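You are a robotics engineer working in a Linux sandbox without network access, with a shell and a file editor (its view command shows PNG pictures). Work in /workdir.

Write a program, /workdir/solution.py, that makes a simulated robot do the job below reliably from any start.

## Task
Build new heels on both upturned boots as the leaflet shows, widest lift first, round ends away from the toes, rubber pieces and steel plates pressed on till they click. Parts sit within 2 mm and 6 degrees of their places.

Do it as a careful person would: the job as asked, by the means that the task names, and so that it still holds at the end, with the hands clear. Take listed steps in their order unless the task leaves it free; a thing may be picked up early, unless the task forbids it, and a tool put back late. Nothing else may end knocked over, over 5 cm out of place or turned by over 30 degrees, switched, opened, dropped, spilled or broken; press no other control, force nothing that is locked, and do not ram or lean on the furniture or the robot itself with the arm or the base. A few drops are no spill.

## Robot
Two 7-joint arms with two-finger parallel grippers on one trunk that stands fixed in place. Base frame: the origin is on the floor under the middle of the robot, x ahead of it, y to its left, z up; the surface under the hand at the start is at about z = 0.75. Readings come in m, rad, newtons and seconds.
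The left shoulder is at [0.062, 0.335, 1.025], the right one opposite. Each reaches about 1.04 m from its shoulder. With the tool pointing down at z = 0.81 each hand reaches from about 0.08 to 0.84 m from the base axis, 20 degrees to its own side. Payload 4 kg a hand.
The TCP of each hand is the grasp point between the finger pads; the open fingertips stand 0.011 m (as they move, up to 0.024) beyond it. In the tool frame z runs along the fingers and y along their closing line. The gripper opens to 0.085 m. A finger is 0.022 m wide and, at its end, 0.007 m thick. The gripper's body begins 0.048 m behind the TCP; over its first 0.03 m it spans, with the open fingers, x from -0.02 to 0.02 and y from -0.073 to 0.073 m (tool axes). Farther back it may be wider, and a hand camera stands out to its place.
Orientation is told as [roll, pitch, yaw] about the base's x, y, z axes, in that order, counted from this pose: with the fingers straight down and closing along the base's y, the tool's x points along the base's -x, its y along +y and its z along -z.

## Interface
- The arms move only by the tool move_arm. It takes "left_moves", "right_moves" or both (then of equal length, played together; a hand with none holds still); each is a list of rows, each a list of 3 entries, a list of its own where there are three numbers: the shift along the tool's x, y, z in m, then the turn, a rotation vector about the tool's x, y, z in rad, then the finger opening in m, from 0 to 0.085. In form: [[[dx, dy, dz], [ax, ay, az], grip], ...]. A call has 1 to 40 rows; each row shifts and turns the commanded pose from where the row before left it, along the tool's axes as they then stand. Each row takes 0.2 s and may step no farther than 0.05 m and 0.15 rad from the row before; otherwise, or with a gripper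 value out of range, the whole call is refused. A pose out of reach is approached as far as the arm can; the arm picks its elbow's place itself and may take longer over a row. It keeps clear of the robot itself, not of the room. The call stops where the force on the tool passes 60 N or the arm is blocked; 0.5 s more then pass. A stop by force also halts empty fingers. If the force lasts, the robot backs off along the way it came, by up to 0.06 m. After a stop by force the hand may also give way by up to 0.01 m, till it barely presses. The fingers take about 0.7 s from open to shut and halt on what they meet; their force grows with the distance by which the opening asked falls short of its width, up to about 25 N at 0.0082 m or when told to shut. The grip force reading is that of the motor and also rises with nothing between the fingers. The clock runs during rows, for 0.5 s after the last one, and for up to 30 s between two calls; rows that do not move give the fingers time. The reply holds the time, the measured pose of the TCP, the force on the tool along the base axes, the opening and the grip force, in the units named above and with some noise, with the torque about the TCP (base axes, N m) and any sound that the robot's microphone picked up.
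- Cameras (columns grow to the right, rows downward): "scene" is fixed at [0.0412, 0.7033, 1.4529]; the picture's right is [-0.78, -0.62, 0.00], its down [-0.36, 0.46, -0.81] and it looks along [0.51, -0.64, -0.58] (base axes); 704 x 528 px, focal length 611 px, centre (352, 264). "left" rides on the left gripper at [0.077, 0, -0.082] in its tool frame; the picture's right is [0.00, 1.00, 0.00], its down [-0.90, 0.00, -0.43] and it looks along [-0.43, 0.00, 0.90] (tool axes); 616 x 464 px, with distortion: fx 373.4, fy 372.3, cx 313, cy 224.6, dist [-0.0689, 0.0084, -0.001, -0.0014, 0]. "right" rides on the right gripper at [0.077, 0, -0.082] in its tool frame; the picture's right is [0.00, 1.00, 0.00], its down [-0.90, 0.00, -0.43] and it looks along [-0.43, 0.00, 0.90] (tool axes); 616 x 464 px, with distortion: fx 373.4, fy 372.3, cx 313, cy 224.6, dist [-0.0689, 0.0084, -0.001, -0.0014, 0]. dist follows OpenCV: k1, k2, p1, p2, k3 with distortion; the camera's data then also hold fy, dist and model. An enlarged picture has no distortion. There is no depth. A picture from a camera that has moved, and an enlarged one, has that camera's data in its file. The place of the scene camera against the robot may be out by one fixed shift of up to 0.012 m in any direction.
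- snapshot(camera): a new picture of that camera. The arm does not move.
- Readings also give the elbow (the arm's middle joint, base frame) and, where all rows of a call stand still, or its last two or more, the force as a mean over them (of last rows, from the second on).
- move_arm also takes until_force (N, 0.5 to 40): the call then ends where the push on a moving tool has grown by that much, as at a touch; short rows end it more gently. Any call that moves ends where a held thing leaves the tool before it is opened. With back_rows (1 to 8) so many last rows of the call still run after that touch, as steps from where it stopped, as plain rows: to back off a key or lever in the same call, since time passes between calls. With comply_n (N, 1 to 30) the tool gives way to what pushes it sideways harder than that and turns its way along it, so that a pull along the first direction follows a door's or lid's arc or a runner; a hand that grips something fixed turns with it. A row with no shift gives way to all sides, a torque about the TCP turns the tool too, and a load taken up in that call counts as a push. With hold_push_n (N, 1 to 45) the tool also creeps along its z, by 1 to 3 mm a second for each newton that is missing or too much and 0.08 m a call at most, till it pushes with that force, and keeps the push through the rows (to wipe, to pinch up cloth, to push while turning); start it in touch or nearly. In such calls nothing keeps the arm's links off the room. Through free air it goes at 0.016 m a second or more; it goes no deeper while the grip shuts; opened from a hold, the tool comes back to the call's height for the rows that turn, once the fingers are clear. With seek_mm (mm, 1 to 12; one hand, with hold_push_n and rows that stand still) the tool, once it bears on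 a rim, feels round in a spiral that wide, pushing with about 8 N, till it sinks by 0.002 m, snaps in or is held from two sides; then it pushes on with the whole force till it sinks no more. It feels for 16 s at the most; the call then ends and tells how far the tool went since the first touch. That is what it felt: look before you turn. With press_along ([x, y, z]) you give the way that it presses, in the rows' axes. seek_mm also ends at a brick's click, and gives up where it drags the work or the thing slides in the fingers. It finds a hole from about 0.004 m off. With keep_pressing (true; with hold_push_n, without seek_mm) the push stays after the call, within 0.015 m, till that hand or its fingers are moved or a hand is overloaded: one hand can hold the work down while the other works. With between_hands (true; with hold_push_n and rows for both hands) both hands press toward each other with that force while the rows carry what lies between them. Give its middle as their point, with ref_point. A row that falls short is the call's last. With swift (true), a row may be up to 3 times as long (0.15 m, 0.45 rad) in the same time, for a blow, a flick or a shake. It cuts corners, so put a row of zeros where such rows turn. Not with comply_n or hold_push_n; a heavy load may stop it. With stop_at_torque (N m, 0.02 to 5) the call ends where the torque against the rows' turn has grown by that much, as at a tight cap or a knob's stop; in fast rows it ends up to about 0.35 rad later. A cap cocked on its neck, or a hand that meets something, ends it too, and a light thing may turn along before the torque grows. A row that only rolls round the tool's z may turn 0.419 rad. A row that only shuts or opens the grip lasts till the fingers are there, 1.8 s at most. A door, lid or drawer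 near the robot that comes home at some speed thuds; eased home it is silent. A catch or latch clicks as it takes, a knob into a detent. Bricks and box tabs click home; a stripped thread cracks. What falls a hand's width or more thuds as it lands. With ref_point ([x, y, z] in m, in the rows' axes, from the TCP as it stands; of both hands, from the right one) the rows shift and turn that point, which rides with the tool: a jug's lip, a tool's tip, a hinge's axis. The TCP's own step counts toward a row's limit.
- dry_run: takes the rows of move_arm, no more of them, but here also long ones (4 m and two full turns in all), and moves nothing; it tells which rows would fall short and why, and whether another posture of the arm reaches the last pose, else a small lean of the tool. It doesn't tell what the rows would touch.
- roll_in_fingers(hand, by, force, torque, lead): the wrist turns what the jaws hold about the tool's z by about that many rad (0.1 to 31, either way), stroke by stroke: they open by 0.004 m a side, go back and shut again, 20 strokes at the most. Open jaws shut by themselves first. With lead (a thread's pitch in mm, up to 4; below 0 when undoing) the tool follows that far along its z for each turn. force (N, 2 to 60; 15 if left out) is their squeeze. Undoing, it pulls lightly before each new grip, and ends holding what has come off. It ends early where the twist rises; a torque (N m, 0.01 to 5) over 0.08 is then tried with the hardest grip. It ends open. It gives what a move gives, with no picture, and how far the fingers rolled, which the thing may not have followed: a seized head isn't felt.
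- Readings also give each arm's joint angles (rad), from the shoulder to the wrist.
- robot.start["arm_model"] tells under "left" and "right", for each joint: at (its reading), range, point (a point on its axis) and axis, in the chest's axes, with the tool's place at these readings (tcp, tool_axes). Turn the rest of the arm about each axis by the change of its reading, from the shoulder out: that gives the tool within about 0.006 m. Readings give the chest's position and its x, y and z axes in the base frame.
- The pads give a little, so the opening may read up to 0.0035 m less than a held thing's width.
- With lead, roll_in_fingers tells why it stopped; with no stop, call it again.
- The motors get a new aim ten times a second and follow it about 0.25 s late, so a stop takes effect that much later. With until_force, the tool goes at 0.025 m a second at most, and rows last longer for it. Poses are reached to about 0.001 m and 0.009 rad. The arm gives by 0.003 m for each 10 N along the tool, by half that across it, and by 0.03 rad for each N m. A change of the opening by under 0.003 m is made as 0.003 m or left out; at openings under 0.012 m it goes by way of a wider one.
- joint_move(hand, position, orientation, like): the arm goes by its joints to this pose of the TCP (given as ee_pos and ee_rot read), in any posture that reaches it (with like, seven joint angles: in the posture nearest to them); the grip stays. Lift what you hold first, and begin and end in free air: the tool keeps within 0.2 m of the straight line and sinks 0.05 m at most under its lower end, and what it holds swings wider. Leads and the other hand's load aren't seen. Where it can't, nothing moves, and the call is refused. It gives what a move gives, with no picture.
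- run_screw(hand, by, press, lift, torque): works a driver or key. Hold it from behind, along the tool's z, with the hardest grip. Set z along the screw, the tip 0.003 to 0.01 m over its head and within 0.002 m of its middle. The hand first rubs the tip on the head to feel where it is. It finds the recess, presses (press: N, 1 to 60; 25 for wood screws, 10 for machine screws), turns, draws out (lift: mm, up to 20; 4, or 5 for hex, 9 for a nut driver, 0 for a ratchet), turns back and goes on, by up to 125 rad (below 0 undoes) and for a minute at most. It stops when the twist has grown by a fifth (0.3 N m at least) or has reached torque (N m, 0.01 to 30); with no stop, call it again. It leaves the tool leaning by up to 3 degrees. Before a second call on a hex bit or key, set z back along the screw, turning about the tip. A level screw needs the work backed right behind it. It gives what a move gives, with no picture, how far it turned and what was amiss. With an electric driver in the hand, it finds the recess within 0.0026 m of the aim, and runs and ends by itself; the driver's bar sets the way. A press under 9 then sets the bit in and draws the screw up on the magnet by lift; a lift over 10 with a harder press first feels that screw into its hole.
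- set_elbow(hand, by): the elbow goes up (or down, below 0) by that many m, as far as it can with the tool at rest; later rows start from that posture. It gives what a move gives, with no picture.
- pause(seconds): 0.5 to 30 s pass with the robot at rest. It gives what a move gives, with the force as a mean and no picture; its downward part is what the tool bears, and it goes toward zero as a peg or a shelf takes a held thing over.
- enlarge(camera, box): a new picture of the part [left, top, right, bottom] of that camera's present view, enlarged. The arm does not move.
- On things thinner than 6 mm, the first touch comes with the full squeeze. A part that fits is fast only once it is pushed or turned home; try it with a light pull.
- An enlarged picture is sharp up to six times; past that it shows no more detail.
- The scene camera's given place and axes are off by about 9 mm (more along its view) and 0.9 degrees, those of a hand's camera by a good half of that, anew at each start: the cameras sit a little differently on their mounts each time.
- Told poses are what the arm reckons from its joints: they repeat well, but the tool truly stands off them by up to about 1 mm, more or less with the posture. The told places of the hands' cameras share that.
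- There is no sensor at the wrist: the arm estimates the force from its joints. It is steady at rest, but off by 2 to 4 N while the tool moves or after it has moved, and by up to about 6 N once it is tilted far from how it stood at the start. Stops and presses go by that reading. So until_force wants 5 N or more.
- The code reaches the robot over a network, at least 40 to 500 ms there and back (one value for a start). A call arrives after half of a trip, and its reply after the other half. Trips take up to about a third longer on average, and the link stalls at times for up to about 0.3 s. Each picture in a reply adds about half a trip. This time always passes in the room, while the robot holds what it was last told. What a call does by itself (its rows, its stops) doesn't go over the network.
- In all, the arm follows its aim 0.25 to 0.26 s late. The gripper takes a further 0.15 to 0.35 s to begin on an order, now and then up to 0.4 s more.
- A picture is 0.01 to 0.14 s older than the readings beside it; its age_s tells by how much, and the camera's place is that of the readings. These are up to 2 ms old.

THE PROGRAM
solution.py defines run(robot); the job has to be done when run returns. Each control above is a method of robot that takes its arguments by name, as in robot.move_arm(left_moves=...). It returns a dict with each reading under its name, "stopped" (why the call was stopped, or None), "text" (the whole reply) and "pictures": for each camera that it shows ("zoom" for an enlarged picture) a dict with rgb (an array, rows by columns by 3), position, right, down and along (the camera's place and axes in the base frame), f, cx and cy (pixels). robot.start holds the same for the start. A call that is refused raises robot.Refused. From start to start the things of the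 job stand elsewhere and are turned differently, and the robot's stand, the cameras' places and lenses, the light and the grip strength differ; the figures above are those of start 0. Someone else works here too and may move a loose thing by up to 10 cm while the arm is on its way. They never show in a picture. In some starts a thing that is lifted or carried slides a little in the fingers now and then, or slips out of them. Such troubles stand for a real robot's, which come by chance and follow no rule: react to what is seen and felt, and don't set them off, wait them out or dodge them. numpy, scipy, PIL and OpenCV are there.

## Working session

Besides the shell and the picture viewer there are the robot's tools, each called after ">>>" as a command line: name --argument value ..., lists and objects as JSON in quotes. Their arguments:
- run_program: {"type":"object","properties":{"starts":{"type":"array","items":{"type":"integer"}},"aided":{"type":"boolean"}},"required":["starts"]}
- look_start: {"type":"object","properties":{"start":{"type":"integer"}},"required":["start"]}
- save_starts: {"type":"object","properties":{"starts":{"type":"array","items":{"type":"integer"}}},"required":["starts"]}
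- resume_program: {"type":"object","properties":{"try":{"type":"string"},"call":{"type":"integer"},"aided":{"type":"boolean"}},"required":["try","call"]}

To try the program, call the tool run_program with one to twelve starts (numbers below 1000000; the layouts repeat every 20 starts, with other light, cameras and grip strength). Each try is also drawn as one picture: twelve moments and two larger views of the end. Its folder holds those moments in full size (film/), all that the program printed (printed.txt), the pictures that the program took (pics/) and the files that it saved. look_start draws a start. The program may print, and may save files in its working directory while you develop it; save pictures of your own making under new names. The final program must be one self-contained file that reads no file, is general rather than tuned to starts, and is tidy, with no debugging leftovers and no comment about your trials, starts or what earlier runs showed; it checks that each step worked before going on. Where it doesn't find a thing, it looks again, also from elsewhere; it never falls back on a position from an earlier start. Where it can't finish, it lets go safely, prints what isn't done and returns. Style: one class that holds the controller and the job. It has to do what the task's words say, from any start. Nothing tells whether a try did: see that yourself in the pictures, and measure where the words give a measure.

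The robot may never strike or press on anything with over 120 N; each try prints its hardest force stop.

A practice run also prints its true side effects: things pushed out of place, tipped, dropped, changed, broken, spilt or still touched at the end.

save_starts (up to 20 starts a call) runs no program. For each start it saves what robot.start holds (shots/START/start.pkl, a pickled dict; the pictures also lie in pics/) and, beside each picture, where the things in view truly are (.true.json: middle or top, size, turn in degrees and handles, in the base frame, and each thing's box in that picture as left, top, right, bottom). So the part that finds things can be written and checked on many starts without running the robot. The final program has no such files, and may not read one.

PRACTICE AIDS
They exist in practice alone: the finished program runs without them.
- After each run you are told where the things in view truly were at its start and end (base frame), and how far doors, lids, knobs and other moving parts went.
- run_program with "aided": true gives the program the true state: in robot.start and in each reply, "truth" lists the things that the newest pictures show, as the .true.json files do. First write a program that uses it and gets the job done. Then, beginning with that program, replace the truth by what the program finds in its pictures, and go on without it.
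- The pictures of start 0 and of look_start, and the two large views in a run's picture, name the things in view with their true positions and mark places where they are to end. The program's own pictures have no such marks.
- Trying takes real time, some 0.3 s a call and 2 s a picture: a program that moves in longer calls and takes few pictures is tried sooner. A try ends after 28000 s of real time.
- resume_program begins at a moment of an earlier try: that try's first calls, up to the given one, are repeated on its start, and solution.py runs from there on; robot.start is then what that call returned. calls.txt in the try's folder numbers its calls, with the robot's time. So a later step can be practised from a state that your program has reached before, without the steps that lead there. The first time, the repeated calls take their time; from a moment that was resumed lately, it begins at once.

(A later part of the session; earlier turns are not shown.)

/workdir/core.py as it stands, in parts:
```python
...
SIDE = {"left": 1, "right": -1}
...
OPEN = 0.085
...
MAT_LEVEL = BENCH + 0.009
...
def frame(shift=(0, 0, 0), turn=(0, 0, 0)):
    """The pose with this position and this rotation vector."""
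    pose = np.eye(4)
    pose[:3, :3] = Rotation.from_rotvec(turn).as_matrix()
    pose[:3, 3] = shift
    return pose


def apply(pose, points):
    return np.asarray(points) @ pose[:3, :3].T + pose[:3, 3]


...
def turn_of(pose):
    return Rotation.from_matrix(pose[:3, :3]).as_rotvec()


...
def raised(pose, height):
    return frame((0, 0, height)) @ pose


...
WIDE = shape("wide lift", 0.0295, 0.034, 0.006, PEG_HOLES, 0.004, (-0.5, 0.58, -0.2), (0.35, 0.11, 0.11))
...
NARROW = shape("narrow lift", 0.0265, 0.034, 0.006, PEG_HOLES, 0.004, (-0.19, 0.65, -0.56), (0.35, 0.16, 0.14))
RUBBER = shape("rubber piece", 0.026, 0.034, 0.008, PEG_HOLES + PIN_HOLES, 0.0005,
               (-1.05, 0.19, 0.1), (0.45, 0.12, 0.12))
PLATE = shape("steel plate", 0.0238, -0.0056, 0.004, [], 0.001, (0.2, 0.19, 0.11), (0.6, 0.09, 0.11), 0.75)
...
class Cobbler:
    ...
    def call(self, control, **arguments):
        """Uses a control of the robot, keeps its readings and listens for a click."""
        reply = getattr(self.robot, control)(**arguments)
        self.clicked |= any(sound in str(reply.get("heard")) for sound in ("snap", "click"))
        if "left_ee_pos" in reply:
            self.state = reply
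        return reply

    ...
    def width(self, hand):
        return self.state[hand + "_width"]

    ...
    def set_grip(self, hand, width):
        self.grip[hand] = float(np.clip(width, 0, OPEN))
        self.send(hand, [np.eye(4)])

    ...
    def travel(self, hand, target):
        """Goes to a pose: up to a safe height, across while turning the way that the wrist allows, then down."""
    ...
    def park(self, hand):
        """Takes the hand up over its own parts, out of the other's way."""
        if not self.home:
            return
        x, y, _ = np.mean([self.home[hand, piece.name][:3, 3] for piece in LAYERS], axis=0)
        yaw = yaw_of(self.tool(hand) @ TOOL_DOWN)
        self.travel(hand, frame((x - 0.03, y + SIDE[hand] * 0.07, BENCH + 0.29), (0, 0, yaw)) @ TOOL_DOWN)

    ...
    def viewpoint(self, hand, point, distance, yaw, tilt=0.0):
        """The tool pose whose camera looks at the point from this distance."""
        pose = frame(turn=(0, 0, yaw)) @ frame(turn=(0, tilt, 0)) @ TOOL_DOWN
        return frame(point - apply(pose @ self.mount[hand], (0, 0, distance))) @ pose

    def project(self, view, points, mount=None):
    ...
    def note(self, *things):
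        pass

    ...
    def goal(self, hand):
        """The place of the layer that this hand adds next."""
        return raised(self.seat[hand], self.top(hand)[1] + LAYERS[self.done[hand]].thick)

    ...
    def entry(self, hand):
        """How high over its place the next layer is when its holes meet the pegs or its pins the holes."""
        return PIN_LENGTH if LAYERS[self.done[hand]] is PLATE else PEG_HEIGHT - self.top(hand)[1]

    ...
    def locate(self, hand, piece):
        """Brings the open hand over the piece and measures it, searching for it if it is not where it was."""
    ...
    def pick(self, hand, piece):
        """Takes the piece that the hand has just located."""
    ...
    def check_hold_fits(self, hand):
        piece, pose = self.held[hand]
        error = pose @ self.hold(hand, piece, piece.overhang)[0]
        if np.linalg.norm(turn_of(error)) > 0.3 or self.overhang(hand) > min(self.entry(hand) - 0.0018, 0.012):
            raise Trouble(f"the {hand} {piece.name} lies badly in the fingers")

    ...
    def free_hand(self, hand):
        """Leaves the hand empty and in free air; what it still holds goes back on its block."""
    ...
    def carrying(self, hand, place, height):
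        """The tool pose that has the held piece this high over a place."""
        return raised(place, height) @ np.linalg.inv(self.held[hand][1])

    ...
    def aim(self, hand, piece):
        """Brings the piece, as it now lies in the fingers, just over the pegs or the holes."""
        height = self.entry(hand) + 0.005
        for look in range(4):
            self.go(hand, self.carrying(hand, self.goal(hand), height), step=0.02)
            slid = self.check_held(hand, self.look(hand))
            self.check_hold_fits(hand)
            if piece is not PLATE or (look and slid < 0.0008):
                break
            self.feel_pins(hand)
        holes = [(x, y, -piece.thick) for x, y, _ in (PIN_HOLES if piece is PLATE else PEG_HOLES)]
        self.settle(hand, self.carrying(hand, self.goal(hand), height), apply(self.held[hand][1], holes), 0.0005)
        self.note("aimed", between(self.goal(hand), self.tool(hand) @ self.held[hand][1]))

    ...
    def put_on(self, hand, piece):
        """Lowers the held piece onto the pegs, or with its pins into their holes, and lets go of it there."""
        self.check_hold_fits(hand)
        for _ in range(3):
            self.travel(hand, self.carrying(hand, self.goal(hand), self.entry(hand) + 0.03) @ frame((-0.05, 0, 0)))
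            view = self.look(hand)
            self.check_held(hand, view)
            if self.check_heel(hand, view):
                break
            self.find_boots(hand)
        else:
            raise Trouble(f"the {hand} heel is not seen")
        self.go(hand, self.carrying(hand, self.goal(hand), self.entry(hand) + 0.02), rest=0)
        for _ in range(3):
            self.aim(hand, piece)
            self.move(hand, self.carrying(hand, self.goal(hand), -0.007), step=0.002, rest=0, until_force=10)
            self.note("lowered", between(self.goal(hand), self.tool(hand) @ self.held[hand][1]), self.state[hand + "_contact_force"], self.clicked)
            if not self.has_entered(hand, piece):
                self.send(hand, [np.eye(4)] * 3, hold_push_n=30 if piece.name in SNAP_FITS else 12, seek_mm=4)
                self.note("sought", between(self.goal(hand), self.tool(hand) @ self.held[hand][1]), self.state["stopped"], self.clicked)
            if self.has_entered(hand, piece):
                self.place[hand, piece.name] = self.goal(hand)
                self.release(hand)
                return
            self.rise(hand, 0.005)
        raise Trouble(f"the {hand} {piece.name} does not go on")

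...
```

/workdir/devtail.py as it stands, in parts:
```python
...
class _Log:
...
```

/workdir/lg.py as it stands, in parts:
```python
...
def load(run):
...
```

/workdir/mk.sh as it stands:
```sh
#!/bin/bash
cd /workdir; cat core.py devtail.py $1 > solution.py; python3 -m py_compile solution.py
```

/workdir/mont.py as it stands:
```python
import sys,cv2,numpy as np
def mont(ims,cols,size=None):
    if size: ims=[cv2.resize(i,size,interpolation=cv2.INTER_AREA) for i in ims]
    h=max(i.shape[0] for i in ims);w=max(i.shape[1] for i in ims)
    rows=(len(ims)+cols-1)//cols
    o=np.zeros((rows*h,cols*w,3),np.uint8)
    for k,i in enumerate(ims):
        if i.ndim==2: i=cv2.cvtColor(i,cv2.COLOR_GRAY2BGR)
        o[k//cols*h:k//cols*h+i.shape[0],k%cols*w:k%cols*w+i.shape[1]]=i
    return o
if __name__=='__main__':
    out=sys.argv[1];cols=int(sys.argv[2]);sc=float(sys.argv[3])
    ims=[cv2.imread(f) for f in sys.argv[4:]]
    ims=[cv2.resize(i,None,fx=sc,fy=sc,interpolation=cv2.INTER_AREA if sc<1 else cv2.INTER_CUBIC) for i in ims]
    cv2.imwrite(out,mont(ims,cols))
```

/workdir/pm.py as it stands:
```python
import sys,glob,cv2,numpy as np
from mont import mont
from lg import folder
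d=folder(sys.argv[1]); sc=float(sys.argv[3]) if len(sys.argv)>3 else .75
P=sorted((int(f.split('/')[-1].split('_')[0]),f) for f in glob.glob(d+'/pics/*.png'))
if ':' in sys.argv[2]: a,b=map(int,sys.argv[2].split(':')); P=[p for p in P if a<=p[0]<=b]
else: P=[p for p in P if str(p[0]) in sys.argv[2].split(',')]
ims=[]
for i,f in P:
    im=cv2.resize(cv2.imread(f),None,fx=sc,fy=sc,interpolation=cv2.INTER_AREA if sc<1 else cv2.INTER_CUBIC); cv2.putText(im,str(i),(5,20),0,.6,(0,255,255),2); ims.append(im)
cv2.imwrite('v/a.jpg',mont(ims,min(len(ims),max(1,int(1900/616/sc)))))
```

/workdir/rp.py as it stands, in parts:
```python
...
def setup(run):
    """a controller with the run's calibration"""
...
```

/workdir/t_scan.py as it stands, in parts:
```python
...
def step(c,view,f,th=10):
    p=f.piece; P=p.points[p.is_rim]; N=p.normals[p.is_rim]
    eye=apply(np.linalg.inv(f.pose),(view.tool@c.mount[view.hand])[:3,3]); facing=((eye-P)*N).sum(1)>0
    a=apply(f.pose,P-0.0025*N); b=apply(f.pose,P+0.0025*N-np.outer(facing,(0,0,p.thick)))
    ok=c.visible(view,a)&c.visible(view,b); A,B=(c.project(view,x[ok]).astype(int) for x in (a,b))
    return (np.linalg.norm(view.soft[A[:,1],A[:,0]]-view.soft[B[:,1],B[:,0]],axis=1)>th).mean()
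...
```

View /workdir/v/a.jpg

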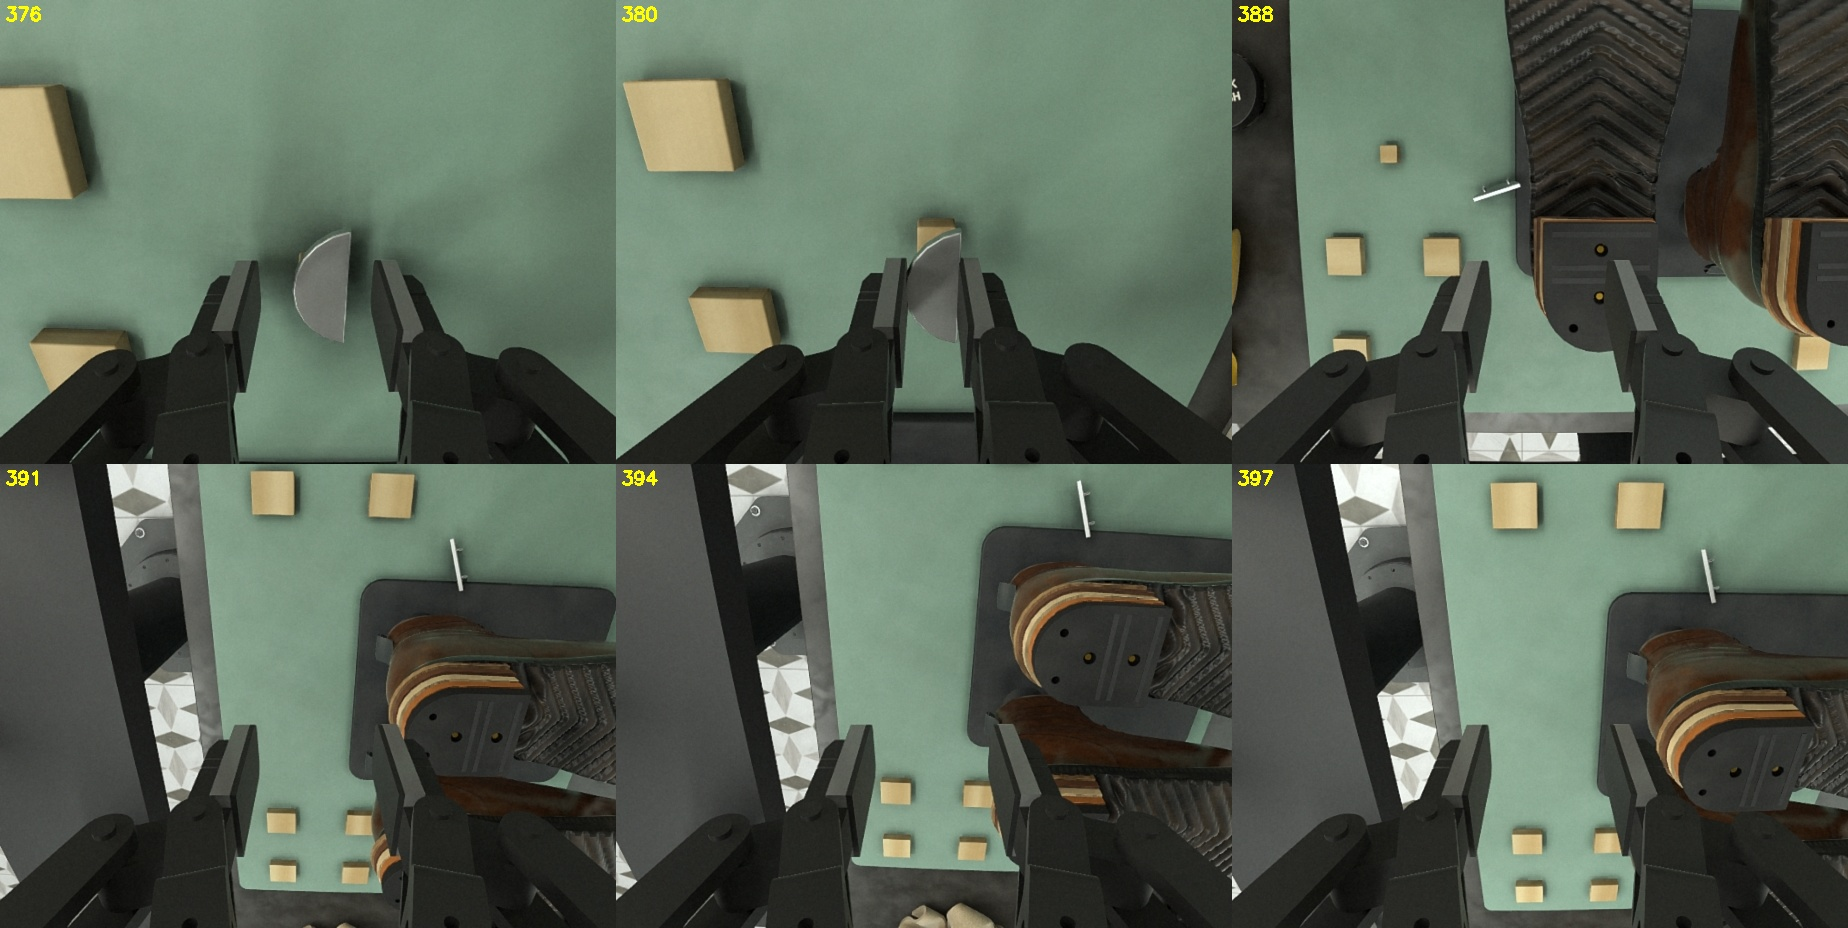

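```bash
cd /workdir && python3 - <<'EOF'
from lg import *
L=load('14.8')
for i,(k,a,r) in enumerate(L):
    if k=='snapshot' and i>300:
        print(r.keys()); 
        for t in r['truth'][:30]:
            if any(w in str(t) for w in ('plate','stand','board')): print(t)
        break
EOF
grep -n "TROUBLE" runs/01[34]_start*/notes.txt | grep -i -E "left the tool|not seen in|slipped" | cut -c1-220; python3 pm.py 15.120 57:100 0.75
```

```text
dict_keys(['stopped', 'text', 'taken', 'truth', 'pictures'])
{'name': 'steel heel plate', 'centre': [0.646, 0.247, 0.768], 'size': [0.046, 0.019, 0.009], 'yaw': -90.0, 'tilt': 0, 'foot_top_z': [0.764, 0.773]}
{'name': 'steel heel plate', 'centre': [0.646, -0.217, 0.768], 'size': [0.046, 0.019, 0.009], 'yaw': -90.0, 'tilt': 0, 'foot_top_z': [0.764, 0.773]}
{'name': 'boot last stand', 'centre': [0.662, 0.015, 0.853], 'size': [0.23, 0.263, 0.188], 'yaw': -90.0, 'tilt': 0, 'foot_top_z': [0.759, 0.947]}
{'name': 'heeling board', 'centre': [0.595, 0.015, 0.759], 'size': [0.66, 0.42, 0.019], 'yaw': -90.0, 'tilt': 0, 'foot_top_z': [0.75, 0.769]}
runs/013_start2/notes.txt:100:#251 TROUBLE the right hand was stopped on its way: stopped in row 9 (right hand): the held thing left the tool; the commanded pose is now the measured one
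runs/014_start8/notes.txt:141:#347 TROUBLE the left hand was stopped on its way: stopped in row 3 (left hand): the held thing left the tool; the commanded pose is now the measured one
```

View /workdir/v/a.jpg

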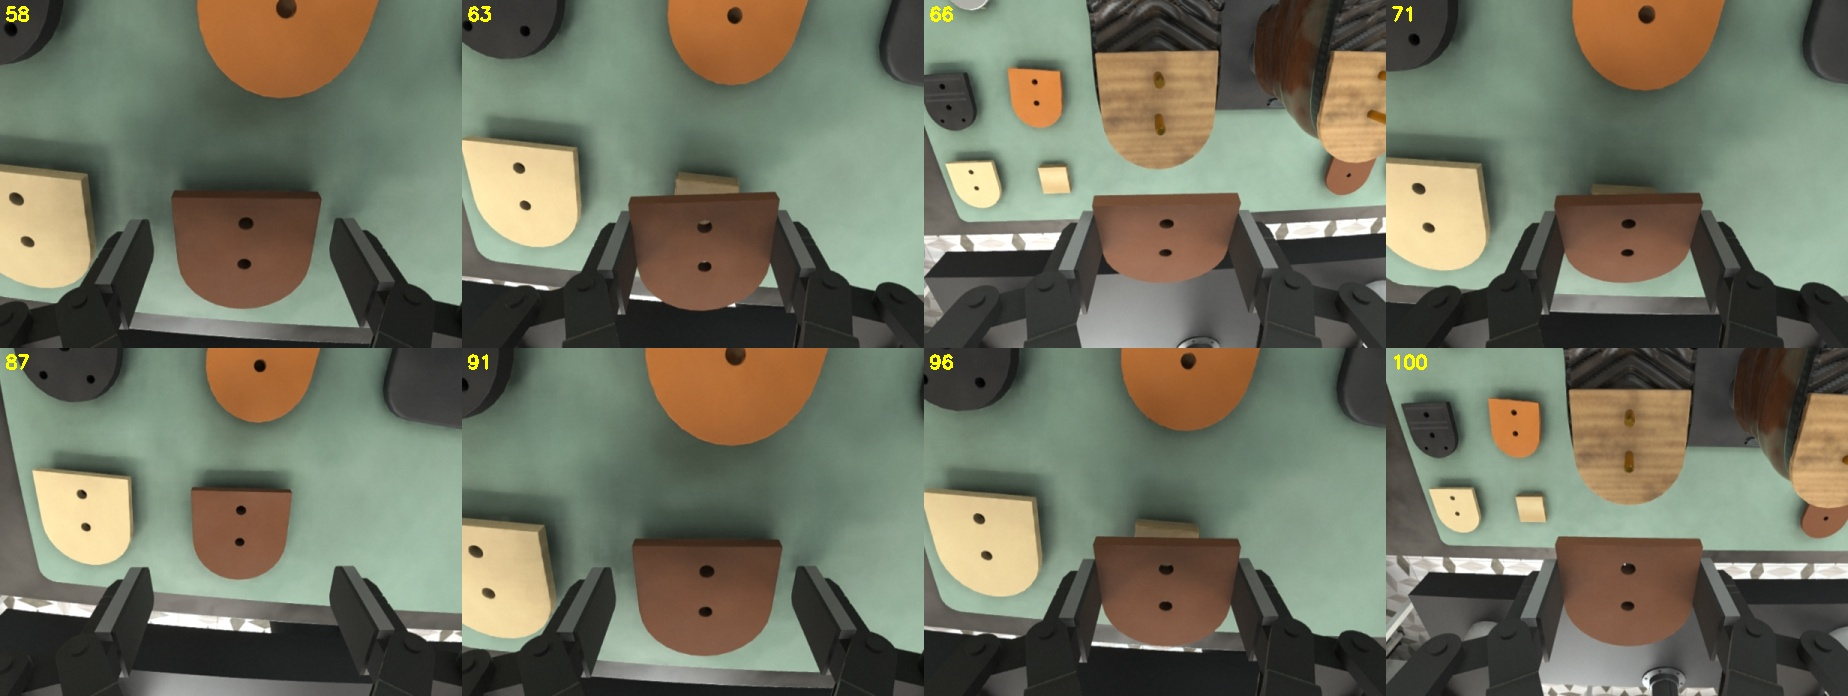

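```bash
cd /workdir && python3 - <<'EOF'
s=open('core.py').read()
def rep(a,b):
    global s
    assert s.count(a)==1,(s.count(a),a)
    s=s.replace(a,b)
rep('''            self.travel(hand, self.carrying(hand, self.goal(hand), self.entry(hand) + 0.03) @ frame((-0.05, 0, 0)))
''','''            self.travel(hand, self.carrying(hand, self.goal(hand) @ frame(behind), self.entry(hand) + 0.03))
''')
rep('''        self.check_hold_fits(hand)
        for _ in range(3):
            self.travel(''','''        self.check_hold_fits(hand)
        behind = (-0.035, -0.015 * SIDE[hand], 0) if piece is PLATE else (-0.05, 0, 0)
        for _ in range(3):
            self.travel(''')
open('core.py','w').write(s)
EOF
cat > x_drop.py <<'EOF'
import os
START = int(os.getcwd().split('start')[-1])
rng = np.random.default_rng(START)
TRUE = {'wide lift': 'wide heel', 'medium lift': 'medium heel', 'narrow lift': 'narrow heel', 'rubber piece': 'rubber top', 'steel plate': 'steel heel'}
class Drop(Dev):
    share = None
    def send(self, hand, steps, **options):
        if self.share is None or len(steps) < 6:
            return super().send(hand, steps, **options)
        k = int(self.share * (len(steps) - 1)); self.share = None
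        rows = [[step[:3, 3].tolist(), turn_of(step).tolist(), float(self.grip[hand]) if i < k else min(self.width(hand) + 0.012, OPEN)] for i, step in enumerate(steps + [np.eye(4)] * 4)]
        self.call("move_arm", **{hand + "_moves": rows})
        self.grip[hand] = rows[-1][2]
        self.note('dropped at row', k, len(steps))
    def build(self):
        for piece in [PLATE, RUBBER, NARROW, WIDE]:
            for hand in SIDE:
                try:
                    self.misses = 0
                    self.locate(hand, piece); self.pick(hand, piece)
                    behind = (-0.035, -0.015 * SIDE[hand], 0) if piece is PLATE else (-0.05, 0, 0)
                    self.share = rng.uniform(0.3, 0.95)
                    self.travel(hand, self.carrying(hand, raised(self.seat[hand], 0.026) @ frame(behind), 0.035))
                    self.held.pop(hand); self.set_grip(hand, OPEN)
                    at = apply(self.seat[hand], (-0.03, SIDE[hand] * 0.09, 0)); at[2] = MAT_LEVEL
                    seen = {}
                    for yaw, tilt, d in [(np.pi, 0.35, 0.36), (np.pi + SIDE[hand] * np.pi / 2, 0.1, 0.36)]:
                        self.travel(hand, self.viewpoint(hand, at, d, yaw, tilt))
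                        self.call("pause", seconds=0.5)
                        for t in self.call("snapshot", camera=hand)['truth']:
                            if t['name'].startswith(TRUE[piece.name]) and (t['centre'][1] - (self.seat['left'][1, 3] + self.seat['right'][1, 3]) / 2) * SIDE[hand] > -0.03:
                                seen = t
                    if seen: self.note('REST', hand, piece.name, np.round(1000 * (np.array(seen['centre']) - np.r_[self.seat[hand][:2, 3], MAT_LEVEL]) * (1, SIDE[hand], 1)), 'yaw', seen['yaw'], 'tilt', seen['tilt'], seen['foot_top_z'])
                    else: self.note('REST', hand, piece.name, 'unseen')
                except (Trouble, self.robot.Refused) as trouble:
                    self.note('TROUBLE', trouble); self.share = None; self.free_hand(hand)
                self.park(hand)
def run(robot):
    global _out
    _out = open('notes.txt', 'w')
    Drop(_Log(robot)).run()
EOF
./mk.sh x_drop.py
```

```text
(no output)
```

>>> run_program --starts '[0,1,2,3,4,7,9,12]' --aided true

```text
start 0: the program ran to its end; ended at 338 s after 200 calls; force stops 0; side effects: none; picture: runs/016_start0/film.png
truly, at the start (base frame, m): wide heel lift middle [0.348, 0.2, 0.772], turned -84.0 degrees; medium heel lift middle [0.349, 0.295, 0.772], turned -90.0 degrees; narrow heel lift middle [0.45, 0.2, 0.772], turned -96.0 degrees; wide heel lift middle [0.348, -0.17, 0.772], turned -96.0 degrees; medium heel lift middle [0.349, -0.265, 0.772], turned -90.0 degrees; narrow heel lift middle [0.449, -0.17, 0.772], turned -84.0 degrees; rubber top piece middle [0.45, 0.295, 0.773], turned -90.0 degrees; steel heel plate middle [0.546, 0.247, 0.768], turned -90.0 degrees; rubber top piece middle [0.45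, -0.265, 0.773], turned -90.0 degrees; steel heel plate middle [0.546, -0.217, 0.768], turned -90.0 degrees; boot last stand middle [0.562, 0.015, 0.853], turned -90.0 degrees; heeling board middle [0.495, 0.015, 0.759], turned -90.0 degrees
truly, at the end (base frame, m): wide heel lift middle [0.383, 0.051, 0.762], turned -72.0 degrees; medium heel lift middle [0.349, 0.295, 0.772], turned -90.0 degrees; narrow heel lift middle [0.45, 0.198, 0.772], turned -95.0 degrees; wide heel lift middle [0.388, -0.081, 0.768], turned -72.0 degrees; medium heel lift middle [0.349, -0.265, 0.772], turned -90.0 degrees; narrow heel lift middle [0.421, -0.054, 0.769], turned -64.0 degrees; rubber top piece middle [0.441, 0.237, 0.774], turned -92.0 degrees; steel heel plate middle [0.425, 0.051, 0.769], turned -91.0 degrees; rubber top piece middle [0.456, -0.299, 0.768], turned 92.0 degrees; steel heel plate middle [0.515, -0.174, 0.763], turned -90.0 degrees; yellow duster middle [0.399, 0.479, 0.767], its own corners [[0.306, 0.513, 0.751], [0.309, 0.43, 0.759], [0.49, 0.477, 0.751], [0.409, 0.584, 0.751]], 28% lying open; beige rag middle [0.442, -0.469, 0.767], its own corners [[0.453, -0.475, 0.753], [0.525, -0.516, 0.753], [0.374, -0.572, 0.757], [0.37, -0.429, 0.753]], 38% lying open; black polish lid middle [0.61, 0.41, 0.764], turned -80.0 degrees; black-bristled shoe brush middle [0.581, -0.431, 0.768], turned -108.0 degrees; black polish tin middle [0.61, 0.41, 0.758], turned -80.0 degrees; boot last stand middle [0.562, 0.015, 0.853], turned -90.0 degrees
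Both heels are built.

start 1: the program ran to its end; ended at 356 s after 194 calls; force stops 0; side effects: none; picture: runs/016_start1/film.png
truly, at the start (base frame, m): wide heel lift middle [0.448, 0.2, 0.772], turned -84.0 degrees; medium heel lift middle [0.449, 0.295, 0.772], turned -90.0 degrees; narrow heel lift middle [0.55, 0.2, 0.772], turned -96.0 degrees; wide heel lift middle [0.448, -0.17, 0.772], turned -96.0 degrees; medium heel lift middle [0.449, -0.265, 0.772], turned -90.0 degrees; narrow heel lift middle [0.549, -0.17, 0.772], turned -84.0 degrees; rubber top piece middle [0.55, 0.295, 0.773], turned -90.0 degrees; steel heel plate middle [0.646, 0.247, 0.768], turned -90.0 degrees; rubber top piece middle [0.55, -0.265, 0.773], turned -90.0 degrees; steel heel plate middle [0.646, -0.217, 0.768], turned -90.0 degrees; boot last stand middle [0.662, 0.015, 0.853], turned -90.0 degrees; heeling board middle [0.595, 0.015, 0.759], turned -90.0 degrees
truly, at the end (base frame, m): wide heel lift middle [0.476, 0.148, 0.764], turned -87.0 degrees; medium heel lift middle [0.449, 0.295, 0.772], turned -90.0 degrees; narrow heel lift middle [0.553, 0.225, 0.786], turned 90.0 degrees; wide heel lift middle [0.473, -0.066, 0.77], turned -98.0 degrees; medium heel lift middle [0.449, -0.265, 0.772], turned -90.0 degrees; narrow heel lift middle [0.531, -0.108, 0.767], turned -89.0 degrees; rubber top piece middle [0.545, 0.251, 0.763], turned -90.0 degrees; steel heel plate middle [0.51, 0.192, 0.763], turned -118.0 degrees; rubber top piece middle [0.456, -0.041, 0.763], turned -120.0 degrees; steel heel plate middle [0.515, -0.031, 0.763], turned -94.0 degrees; yellow duster middle [0.499, 0.479, 0.767], its own corners [[0.406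, 0.513, 0.751], [0.409, 0.43, 0.759], [0.59, 0.477, 0.751], [0.509, 0.584, 0.751]], 28% lying open; beige rag middle [0.542, -0.469, 0.767], its own corners [[0.553, -0.475, 0.753], [0.625, -0.516, 0.753], [0.474, -0.572, 0.757], [0.47, -0.429, 0.753]], 38% lying open; black polish lid middle [0.71, 0.41, 0.764], turned -80.0 degrees; black-bristled shoe brush middle [0.681, -0.431, 0.768], turned -108.0 degrees; black polish tin middle [0.71, 0.41, 0.758], turned -80.0 degrees; boot last stand middle [0.662, 0.015, 0.853], turned -90.0 degrees
Both heels are built.

start 2: the program ran to its end; ended at 311 s after 200 calls; force stops 0; side effects: none; picture: runs/016_start2/film.png
truly, at the start (base frame, m): wide heel lift middle [0.348, 0.3, 0.772], turned -84.0 degrees; medium heel lift middle [0.349, 0.395, 0.772], turned -90.0 degrees; narrow heel lift middle [0.45, 0.3, 0.772], turned -96.0 degrees; wide heel lift middle [0.348, -0.07, 0.772], turned -96.0 degrees; medium heel lift middle [0.349, -0.165, 0.772], turned -90.0 degrees; narrow heel lift middle [0.449, -0.07, 0.772], turned -84.0 degrees; rubber top piece middle [0.45, 0.395, 0.773], turned -90.0 degrees; steel heel plate middle [0.546, 0.347, 0.768], turned -90.0 degrees; rubber top piece middle [0.45, -0.165, 0.773], turned -90.0 degrees; steel heel plate middle [0.546, -0.117, 0.768], turned -90.0 degrees; boot last stand middle [0.562, 0.115, 0.853], turned -90.0 degrees; heeling board middle [0.495, 0.115, 0.759], turned -90.0 degrees; yellow duster middle [0.399, 0.579, 0.767], its own corners [[0.306, 0.613, 0.751], [0.309, 0.53, 0.759], [0.49, 0.577, 0.751], [0.409, 0.684, 0.751]], 28% lying open
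truly, at the end (base frame, m): wide heel lift middle [0.345, 0.285, 0.772], turned -55.0 degrees; medium heel lift middle [0.349, 0.395, 0.772], turned -90.0 degrees; narrow heel lift middle [0.394, 0.258, 0.77], turned -71.0 degrees; wide heel lift middle [0.348, -0.07, 0.772], turned -99.0 degrees; medium heel lift middle [0.349, -0.165, 0.772], turned -90.0 degrees; narrow heel lift middle [0.341, 0.006, 0.762], turned 178.0 degrees; rubber top piece middle [0.42, 0.186, 0.785], turned -88.0 degrees; steel heel plate middle [0.514, 0.296, 0.763], turned -95.0 degrees; rubber top piece middle [0.448, -0.16, 0.773], turned -88.0 degrees; steel heel plate middle [0.516, -0.078, 0.763], turned -103.0 degrees; yellow duster middle [0.399, 0.579, 0.767], its own corners [[0.306, 0.613, 0.751], [0.309, 0.53, 0.759], [0.49, 0.577, 0.751], [0.409, 0.684, 0.751]], 28% lying open; beige rag middle [0.442, -0.369, 0.767], its own corners [[0.453, -0.375, 0.753], [0.525, -0.416, 0.753], [0.374, -0.472, 0.757], [0.37, -0.329, 0.753]], 38% lying open; black-bristled shoe brush middle [0.581, -0.331, 0.768], turned -108.0 degrees; black polish lid middle [0.61, 0.51, 0.764], turned -80.0 degrees; boot last stand middle [0.562, 0.115, 0.853], turned -90.0 degrees; heeling board middle [0.495, 0.115, 0.759], turned -90.0 degrees
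Both heels are built.

start 3: the program ran to its end; ended at 344 s after 206 calls; force stops 0; side effects: none; picture: runs/016_start3/film.png
truly, at the start (base frame, m): wide heel lift middle [0.448, 0.15, 0.772], turned -84.0 degrees; medium heel lift middle [0.449, 0.245, 0.772], turned -90.0 degrees; narrow heel lift middle [0.55, 0.15, 0.772], turned -96.0 degrees; wide heel lift middle [0.448, -0.22, 0.772], turned -96.0 degrees; medium heel lift middle [0.449, -0.315, 0.772], turned -90.0 degrees; narrow heel lift middle [0.549, -0.22, 0.772], turned -84.0 degrees; rubber top piece middle [0.55, 0.245, 0.773], turned -90.0 degrees; steel heel plate middle [0.646, 0.197, 0.768], turned -90.0 degrees; rubber top piece middle [0.55, -0.315, 0.773], turned -90.0 degrees; steel heel plate middle [0.646, -0.267, 0.768], turned -90.0 degrees; boot last stand middle [0.662, -0.035, 0.853], turned -90.0 degrees
truly, at the end (base frame, m): wide heel lift middle [0.506, -0.021, 0.766], turned 112.0 degrees; medium heel lift middle [0.449, 0.245, 0.772], turned -90.0 degrees; narrow heel lift middle [0.555, 0.121, 0.769], turned -85.0 degrees; wide heel lift middle [0.457, -0.208, 0.772], turned -97.0 degrees; medium heel lift middle [0.449, -0.315, 0.772], turned -90.0 degrees; narrow heel lift middle [0.535, -0.163, 0.774], turned -86.0 degrees; rubber top piece middle [0.523, 0.066, 0.769], turned -116.0 degrees; steel heel plate middle [0.632, 0.193, 0.765], turned -39.0 degrees; rubber top piece middle [0.509, -0.154, 0.769], turned 0.0 degrees; steel heel plate middle [0.626, -0.207, 0.763], turned -95.0 degrees; beige rag middle [0.542, -0.519, 0.767], its own corners [[0.553, -0.525, 0.753], [0.625, -0.566, 0.753], [0.474, -0.622, 0.757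], [0.47, -0.479, 0.753]], 38% lying open; black polish lid middle [0.71, 0.36, 0.764], turned -80.0 degrees; black-bristled shoe brush middle [0.681, -0.481, 0.768], turned -108.0 degrees; black polish tin middle [0.71, 0.36, 0.758], turned -80.0 degrees; boot last stand middle [0.662, -0.035, 0.853], turned -90.0 degrees; heeling board middle [0.595, -0.035, 0.759], turned -90.0 degrees
Both heels are built.

start 4: the program ran to its end; ended at 373 s after 209 calls; force stops 0; side effects: none; picture: runs/016_start4/film.png
truly, at the start (base frame, m): wide heel lift middle [0.348, 0.25, 0.772], turned -84.0 degrees; medium heel lift middle [0.349, 0.345, 0.772], turned -90.0 degrees; narrow heel lift middle [0.45, 0.25, 0.772], turned -96.0 degrees; wide heel lift middle [0.348, -0.12, 0.772], turned -96.0 degrees; medium heel lift middle [0.349, -0.215, 0.772], turned -90.0 degrees; narrow heel lift middle [0.449, -0.12, 0.772], turned -84.0 degrees; rubber top piece middle [0.45, 0.345, 0.773], turned -90.0 degrees; steel heel plate middle [0.546, 0.297, 0.768], turned -90.0 degrees; rubber top piece middle [0.45, -0.215, 0.773], turned -90.0 degrees; steel heel plate middle [0.546, -0.167, 0.768], turned -90.0 degrees; boot last stand middle [0.562, 0.065, 0.853], turned -90.0 degrees; black polish lid middle [0.61, 0.46, 0.764], turned -80.0 degrees; yellow duster middle [0.399, 0.529, 0.767], its own corners [[0.306, 0.563, 0.751], [0.309, 0.48, 0.759], [0.49, 0.527, 0.751], [0.409, 0.634, 0.751]], 28% lying open; heeling board middle [0.495, 0.065, 0.759], turned -90.0 degrees; canvas white lid middle [0.6, 0.56, 0.764], turned -105.0 degrees; canvas white tin middle [0.6, 0.56, 0.758], turned -105.0 degrees
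truly, at the end (base frame, m): wide heel lift middle [0.391, 0.063, 0.769], turned -22.0 degrees; medium heel lift middle [0.349, 0.345, 0.772], turned -90.0 degrees; narrow heel lift middle [0.432, 0.152, 0.77], turned 135.0 degrees; wide heel lift middle [0.349, -0.12, 0.772], turned -96.0 degrees; medium heel lift middle [0.349, -0.215, 0.772], turned -90.0 degrees; narrow heel lift middle [0.433, -0.06, 0.767], turned -102.0 degrees; rubber top piece middle [0.328, 0.112, 0.763], turned -111.0 degrees; steel heel plate middle [0.398, 0.1, 0.763], turned -75.0 degrees; rubber top piece middle [0.45, -0.193, 0.772], turned -91.0 degrees; steel heel plate middle [0.489, -0.065, 0.763], turned -168.0 degrees; yellow duster middle [0.399, 0.529, 0.767], its own corners [[0.306, 0.563, 0.751], [0.309, 0.48, 0.759], [0.49, 0.527, 0.751], [0.409, 0.634, 0.751]], 28% lying open; beige rag middle [0.442, -0.419, 0.767], its own corners [[0.453, -0.425, 0.753], [0.525, -0.466, 0.753], [0.374, -0.522, 0.757], [0.37, -0.379, 0.753]], 38% lying open; black-bristled shoe brush middle [0.581, -0.381, 0.768], turned -108.0 degrees; black polish lid middle [0.61, 0.46, 0.764], turned -80.0 degrees; boot last stand middle [0.562, 0.065, 0.853], turned -90.0 degrees; canvas white lid middle [0.6, 0.56, 0.764], turned -105.0 degrees
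Both heels are built.

start 7: the program ran to its end; ended at 351 s after 218 calls; force stops 0; side effects: none; picture: runs/016_start7/film.png
truly, at the start (base frame, m): wide heel lift middle [0.298, 0.2, 0.772], turned -84.0 degrees; medium heel lift middle [0.299, 0.295, 0.772], turned -90.0 degrees; narrow heel lift middle [0.4, 0.2, 0.772], turned -96.0 degrees; wide heel lift middle [0.298, -0.17, 0.772], turned -96.0 degrees; medium heel lift middle [0.299, -0.265, 0.772], turned -90.0 degrees; narrow heel lift middle [0.399, -0.17, 0.772], turned -84.0 degrees; rubber top piece middle [0.4, 0.295, 0.773], turned -90.0 degrees; steel heel plate middle [0.496, 0.247, 0.768], turned -90.0 degrees; rubber top piece middle [0.4, -0.265, 0.773], turned -90.0 degrees; steel heel plate middle [0.496, -0.217, 0.768], turned -90.0 degrees; boot last stand middle [0.512, 0.015, 0.853], turned -90.0 degrees; heeling board middle [0.445, 0.015, 0.759], turned -90.0 degrees
truly, at the end (base frame, m): wide heel lift middle [0.284, -0.047, 0.762], turned 150.0 degrees; medium heel lift middle [0.299, 0.295, 0.772], turned -90.0 degrees; narrow heel lift middle [0.395, 0.177, 0.77], turned -93.0 degrees; wide heel lift middle [0.297, -0.169, 0.772], turned -100.0 degrees; medium heel lift middle [0.299, -0.265, 0.772], turned -90.0 degrees; narrow heel lift middle [0.399, -0.168, 0.772], turned -84.0 degrees; rubber top piece middle [0.37, 0.104, 0.769], turned 141.0 degrees; steel heel plate middle [0.538, 0.236, 0.763], turned 26.0 degrees; rubber top piece middle [0.388, -0.202, 0.775], turned 92.0 degrees; steel heel plate middle [0.347, -0.027, 0.763], turned -88.0 degrees; yellow duster middle [0.349, 0.479, 0.767], its own corners [[0.256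, 0.513, 0.751], [0.259, 0.43, 0.759], [0.44, 0.477, 0.751], [0.359, 0.584, 0.751]], 28% lying open; beige rag middle [0.392, -0.469, 0.767], its own corners [[0.403, -0.475, 0.753], [0.475, -0.516, 0.753], [0.324, -0.572, 0.757], [0.32, -0.429, 0.753]], 38% lying open; black-bristled shoe brush middle [0.531, -0.431, 0.768], turned -108.0 degrees; black polish lid middle [0.56, 0.41, 0.764], turned -80.0 degrees; black polish tin middle [0.56, 0.41, 0.758], turned -80.0 degrees; boot last stand middle [0.512, 0.015, 0.853], turned -90.0 degrees
Both heels are built.

start 9: the program ran to its end; ended at 332 s after 212 calls; force stops 0; side effects: none; picture: runs/016_start9/film.png
truly, at the start (base frame, m): wide heel lift middle [0.398, 0.3, 0.772], turned -84.0 degrees; medium heel lift middle [0.399, 0.395, 0.772], turned -90.0 degrees; narrow heel lift middle [0.5, 0.3, 0.772], turned -96.0 degrees; wide heel lift middle [0.398, -0.07, 0.772], turned -96.0 degrees; medium heel lift middle [0.399, -0.165, 0.772], turned -90.0 degrees; narrow heel lift middle [0.499, -0.07, 0.772], turned -84.0 degrees; rubber top piece middle [0.5, 0.395, 0.773], turned -90.0 degrees; steel heel plate middle [0.596, 0.347, 0.768], turned -90.0 degrees; rubber top piece middle [0.5, -0.165, 0.773], turned -90.0 degrees; steel heel plate middle [0.596, -0.117, 0.768], turned -90.0 degrees; boot last stand middle [0.612, 0.115, 0.853], turned -90.0 degrees; yellow duster middle [0.449, 0.579, 0.767], its own corners [[0.356, 0.613, 0.751], [0.359, 0.53, 0.759], [0.54, 0.577, 0.751], [0.459, 0.684, 0.751]], 28% lying open; black polish lid middle [0.66, 0.51, 0.764], turned -80.0 degrees; black polish tin middle [0.66, 0.51, 0.758], turned -80.0 degrees; heeling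 board middle [0.545, 0.115, 0.759], turned -90.0 degrees; canvas white lid middle [0.65, 0.61, 0.764], turned -105.0 degrees
truly, at the end (base frame, m): wide heel lift middle [0.443, 0.166, 0.775], turned -72.0 degrees; medium heel lift middle [0.399, 0.395, 0.772], turned -90.0 degrees; narrow heel lift middle [0.457, 0.194, 0.771], turned -143.0 degrees; wide heel lift middle [0.469, 0.081, 0.773], turned -122.0 degrees; medium heel lift middle [0.399, -0.165, 0.772], turned -90.0 degrees; narrow heel lift middle [0.481, 0.077, 0.77], turned -97.0 degrees; rubber top piece middle [0.459, 0.244, 0.763], turned 162.0 degrees; steel heel plate middle [0.452, 0.145, 0.763], turned -91.0 degrees; rubber top piece middle [0.467, 0.017, 0.769], turned -11.0 degrees; steel heel plate middle [0.572, -0.044, 0.763], turned -78.0 degrees; yellow duster middle [0.449, 0.579, 0.767], its own corners [[0.356, 0.613, 0.751], [0.359, 0.53, 0.759], [0.54, 0.577, 0.751], [0.459, 0.684, 0.751]], 28% lying open; beige rag middle [0.492, -0.369, 0.767], its own corners [[0.503, -0.375, 0.753], [0.575, -0.416, 0.753], [0.424, -0.472, 0.757], [0.42, -0.329, 0.753]], 38% lying open; black-bristled shoe brush middle [0.631, -0.331, 0.768], turned -108.0 degrees; black polish lid middle [0.66, 0.51, 0.764], turned -80.0 degrees; boot last stand middle [0.612, 0.115, 0.853], turned -90.0 degrees; canvas white lid middle [0.65, 0.61, 0.764], turned -105.0 degrees
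Both heels are built.

start 12: the program ran to its end; ended at 384 s after 223 calls; force stops 0; side effects: none; picture: runs/016_start12/film.png
truly, at the start (base frame, m): wide heel lift middle [0.448, 0.25, 0.772], turned -84.0 degrees; medium heel lift middle [0.449, 0.345, 0.772], turned -90.0 degrees; narrow heel lift middle [0.55, 0.25, 0.772], turned -96.0 degrees; wide heel lift middle [0.448, -0.12, 0.772], turned -96.0 degrees; medium heel lift middle [0.449, -0.215, 0.772], turned -90.0 degrees; narrow heel lift middle [0.549, -0.12, 0.772], turned -84.0 degrees; rubber top piece middle [0.55, 0.345, 0.773], turned -90.0 degrees; steel heel plate middle [0.646, 0.297, 0.768], turned -90.0 degrees; rubber top piece middle [0.55, -0.215, 0.773], turned -90.0 degrees; steel heel plate middle [0.646, -0.167, 0.768], turned -90.0 degrees; boot last stand middle [0.662, 0.065, 0.853], turned -90.0 degrees
truly, at the end (base frame, m): wide heel lift middle [0.459, 0.239, 0.772], turned -80.0 degrees; medium heel lift middle [0.449, 0.345, 0.772], turned -90.0 degrees; narrow heel lift middle [0.55, 0.25, 0.772], turned -96.0 degrees; wide heel lift middle [0.595, -0.152, 0.762], turned -177.0 degrees; medium heel lift middle [0.449, -0.215, 0.772], turned -90.0 degrees; narrow heel lift middle [0.536, -0.087, 0.768], turned -87.0 degrees; rubber top piece middle [0.538, 0.267, 0.779], turned -90.0 degrees; steel heel plate middle [0.618, 0.252, 0.763], turned -92.0 degrees; rubber top piece middle [0.549, -0.216, 0.773], turned -82.0 degrees; steel heel plate middle [0.503, 0.043, 0.763], turned -82.0 degrees; yellow duster middle [0.499, 0.529, 0.767], its own corners [[0.406, 0.563, 0.751], [0.409, 0.48, 0.759], [0.59, 0.527, 0.751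], [0.509, 0.634, 0.751]], 28% lying open; beige rag middle [0.542, -0.419, 0.767], its own corners [[0.553, -0.425, 0.753], [0.625, -0.466, 0.753], [0.474, -0.522, 0.757], [0.47, -0.379, 0.753]], 38% lying open; black-bristled shoe brush middle [0.681, -0.381, 0.768], turned -108.0 degrees; black polish lid middle [0.71, 0.46, 0.764], turned -80.0 degrees; black polish tin middle [0.71, 0.46, 0.758], turned -80.0 degrees; boot last stand middle [0.662, 0.065, 0.853], turned -90.0 degrees
Both heels are built.
```

```bash
cd /workdir; for d in runs/016_start*; do s=${d##*start}; grep -E "REST|TROUBLE" $d/notes.txt | sed "s/^/$s /; s/REST//; s/\.00//g" | cut -c1-130; done | sort -k4,4 -s
```

```text
0 #159  right narrow lift [-43 16 26] yaw -9000 tilt 128 [0.76 0.81]
1 #153  right narrow lift [-35 60 8] yaw -8900 tilt 11 [0.76 0.78]
12 #180  right narrow lift [-32 90 9] yaw -8700 tilt 14 [0.76 0.78]
2 #148  left narrow lift [-75 85 13] yaw -6800 tilt 23 [0.76 0.79]
2 #168  right narrow lift [-125 47 3] yaw 17800 tilt 0 [0.76 0.77]
3 #143  left narrow lift [-9 94 10] yaw -8500 tilt 15 [0.76 0.78]
3 #163  right narrow lift [-30 65 15] yaw -8600 tilt 17 [0.76 0.79]
4 #148  left narrow lift [-33 25 11] yaw 13500 tilt 180 [0.77 0.77]
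4 #168  right narrow lift [-34 62 8] yaw -10200 tilt 11 [0.76 0.78]
7 #155  left narrow lift [-20 100 11] yaw -9300 tilt 18 [0.76 0.78]
9 #150  left narrow lift [-53 14 11] yaw -15200 tilt 179 [0.77 0.77]
9 #171  right narrow lift [-35 -23 11] yaw -9600 tilt 166 [0.76 0.78]
0 #97  left rubber piece [-24 160 16] yaw -8900 tilt 28 [0.76 0.79]
0 #119  right rubber piece [-10 250 9] yaw 9200 tilt 163 [0.76 0.78]
1 #98  left rubber piece [-21 171 12] yaw -9100 tilt 20 [0.76 0.78]
1 #121  right rubber piece [-110 -7 4] yaw -12000 tilt 180 [0.76 0.77]
12 #101  left rubber piece [-28 140 20] yaw -9000 tilt 0 [0.78 0.78]
12 #121  right rubber piece [-19 219 14] yaw -8200 tilt 0 [0.77 0.78]
2 #105  left rubber piece [-45 11 26] yaw -8400 tilt 127 [0.76 0.81]
2 #125  right rubber piece [-18 213 14] yaw -8800 tilt 0 [0.77 0.78]
3 #101  left rubber piece [-34 25 12] yaw -14400 tilt 168 [0.76 0.78]
3 #122  right rubber piece [-53 51 9] yaw -700 tilt 172 [0.76 0.78]
4 #105  left rubber piece [-137 -15 4] yaw -11100 tilt 0 [0.76 0.77]
4 #126  right rubber piece [-17 196 13] yaw -9100 tilt 20 [0.76 0.78]
7 #115  left rubber piece [-45 27 10] yaw 14100 tilt 168 [0.76 0.78]
7 #135  right rubber piece [-26 154 18] yaw 9100 tilt 147 [0.76 0.80]
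9 #104  left rubber piece [-57 67 4] yaw 16200 tilt 180 [0.76 0.77]
9 #124  right rubber piece [-49 35 10] yaw -1100 tilt 170 [0.76 0.78]
0 #57  left steel plate [-40 -26 10] yaw -9200 tilt 137 [0.76 0.78]
0 #77  right steel plate [49 126 4] yaw -9000 tilt 32 [0.76 0.77]
1 #56  left steel plate [-56 109 15] yaw -13000 tilt 153 [0.76 0.79]
1 #76  right steel plate [-51 -17 4] yaw -9400 tilt 32 [0.76 0.77]
12 #61  left steel plate [52 125 4] yaw -9200 tilt 32 [0.76 0.77]
12 #81  right steel plate [-65 -31 4] yaw -8200 tilt 32 [0.76 0.77]
2 #65  left steel plate [48 119 4] yaw -9500 tilt 32 [0.76 0.77]
2 #85  right steel plate [50 131 4] yaw -10300 tilt 32 [0.76 0.77]
3 #58  left steel plate [68 166 6] yaw -3800 tilt 41 [0.75 0.78]
3 #81  right steel plate [61 109 4] yaw -9500 tilt 180 [0.76 0.77]
4 #65  left steel plate [-68 -23 4] yaw -9700 tilt 28 [0.76 0.77]
4 #85  right steel plate [19 68 4] yaw -17100 tilt 32 [0.76 0.77]
7 #74  left steel plate [123 159 4] yaw 2600 tilt 180 [0.76 0.77]
7 #95  right steel plate [-67 -21 4] yaw -8800 tilt 28 [0.76 0.77]
9 #62  left steel plate [-64 -32 4] yaw -9000 tilt 32 [0.76 0.77]
9 #84  right steel plate [56 96 4] yaw -7800 tilt 180 [0.76 0.77]
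0 #137 TROUBLE the left narrow lift is no longer between the fingers
1 #130 TROUBLE the left narrow lift is no longer between the fingers
12 #158 TROUBLE the left narrow lift is nowhere to be seen
2 #177 TROUBLE the left wide lift is no longer between the fingers
7 #173 TROUBLE the right narrow lift is no longer between the fingers
0 #179  left wide lift [-82 -26 3] yaw -7200 tilt 180 [0.76 0.77]
0 #199  right wide lift [-78 33 9] yaw -7200 tilt 11 [0.76 0.78]
1 #173  left wide lift [-90 71 5] yaw -8700 tilt 4 [0.76 0.77]
1 #193  right wide lift [-93 18 11] yaw -9800 tilt 180 [0.77 0.77]
12 #200  left wide lift [-107 112 13] yaw -8000 tilt 0 [0.77 0.78]
12 #222  right wide lift [27 155 3] yaw -17700 tilt 0 [0.76 0.77]
2 #199  right wide lift [-118 123 13] yaw -9900 tilt 0 [0.77 0.78]
3 #183  left wide lift [-58 -48 7] yaw 11200 tilt 172 [0.76 0.78]
3 #205  right wide lift [-108 110 13] yaw -9700 tilt 0 [0.77 0.78]
4 #188  left wide lift [-74 -64 10] yaw -2200 tilt 12 [0.76 0.78]
4 #208  right wide lift [-118 122 13] yaw -9600 tilt 0 [0.77 0.78]
7 #195  left wide lift unseen
7 #217  right wide lift [-117 121 13] yaw -10000 tilt 0 [0.77 0.78]
9 #191  left wide lift [-73 -11 16] yaw -7200 tilt 173 [0.77 0.78]
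9 #211  right wide lift [-47 -29 14] yaw -12200 tilt 166 [0.76 0.79]
```

```bash
cd /workdir && cat > crops.py <<'EOF'
exec(open('rp.py').read())
from mont import mont
import re
def rests():
    out=[]
    for s in (0,1,2,3,4,7,9,12):
        for l in open(f'runs/016_start{s}/notes.txt'):
            m=re.match(r'#(\d+) REST (\w+) (\w+ \w+) \[(.*?)\] yaw (\S+) tilt (\d+)',l)
            if m: out.append((s,int(m[1]),m[2],m[3],np.array(m[4].split(),float)/1000,float(m[5]),int(m[6])))
    return out
_c={}
def get(s):
    if s not in _c: _c[s]=setup(f'16.{s}')
    return _c[s]
def views(s,i):
    L,c=get(s); j=i-1
    while L[j][0]!='snapshot': j-=1
    return c,[at(L,c,j),at(L,c,i)]
def centre(c,hand,p): return p*(1,SIDE[hand],1)+np.r_[c.seat[hand][:2,3],MAT_LEVEL]
if __name__=='__main__':
    want=[tuple(map(int,a.split('.'))) for a in sys.argv[1:]]
    ims=[]
    for s,i,hand,name,p,yaw,tilt in rests():
        if (s,i) not in want: continue
        c,V=views(s,i)
        for v in V:
            u=c.project(v,centre(c,hand,p)[None])[0]
            im=cv2.getRectSubPix(v.rgb,(104,104),tuple(map(float,u)))
            im=cv2.resize(cv2.cvtColor(np.clip(im,0,255).astype(np.uint8),cv2.COLOR_RGB2BGR),None,fx=3,fy=3,interpolation=cv2.INTER_CUBIC)
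            cv2.putText(im,f'{s}.{i} t{tilt}',(5,20),0,.6,(0,255,255),2); ims.append(im)
    cv2.imwrite('v/a.jpg',mont(ims,6))
EOF
python3 crops.py 0.179 12.222 4.148 2.168 1.121 4.105 9.104 3.81 7.74 2.85 0.57 1.56
```

```text
Traceback (most recent call last):
  File "/workdir/crops.py", line 1, in <module>
    exec(open('rp.py').read())
    ~~~~^^^^^^^^^^^^^^^^^^^^^^
  File "<string>", line 3, in <module>
  File "<string>", line 1075, in <module>
ValueError: invalid literal for int() with base 10: '/workdir'
```

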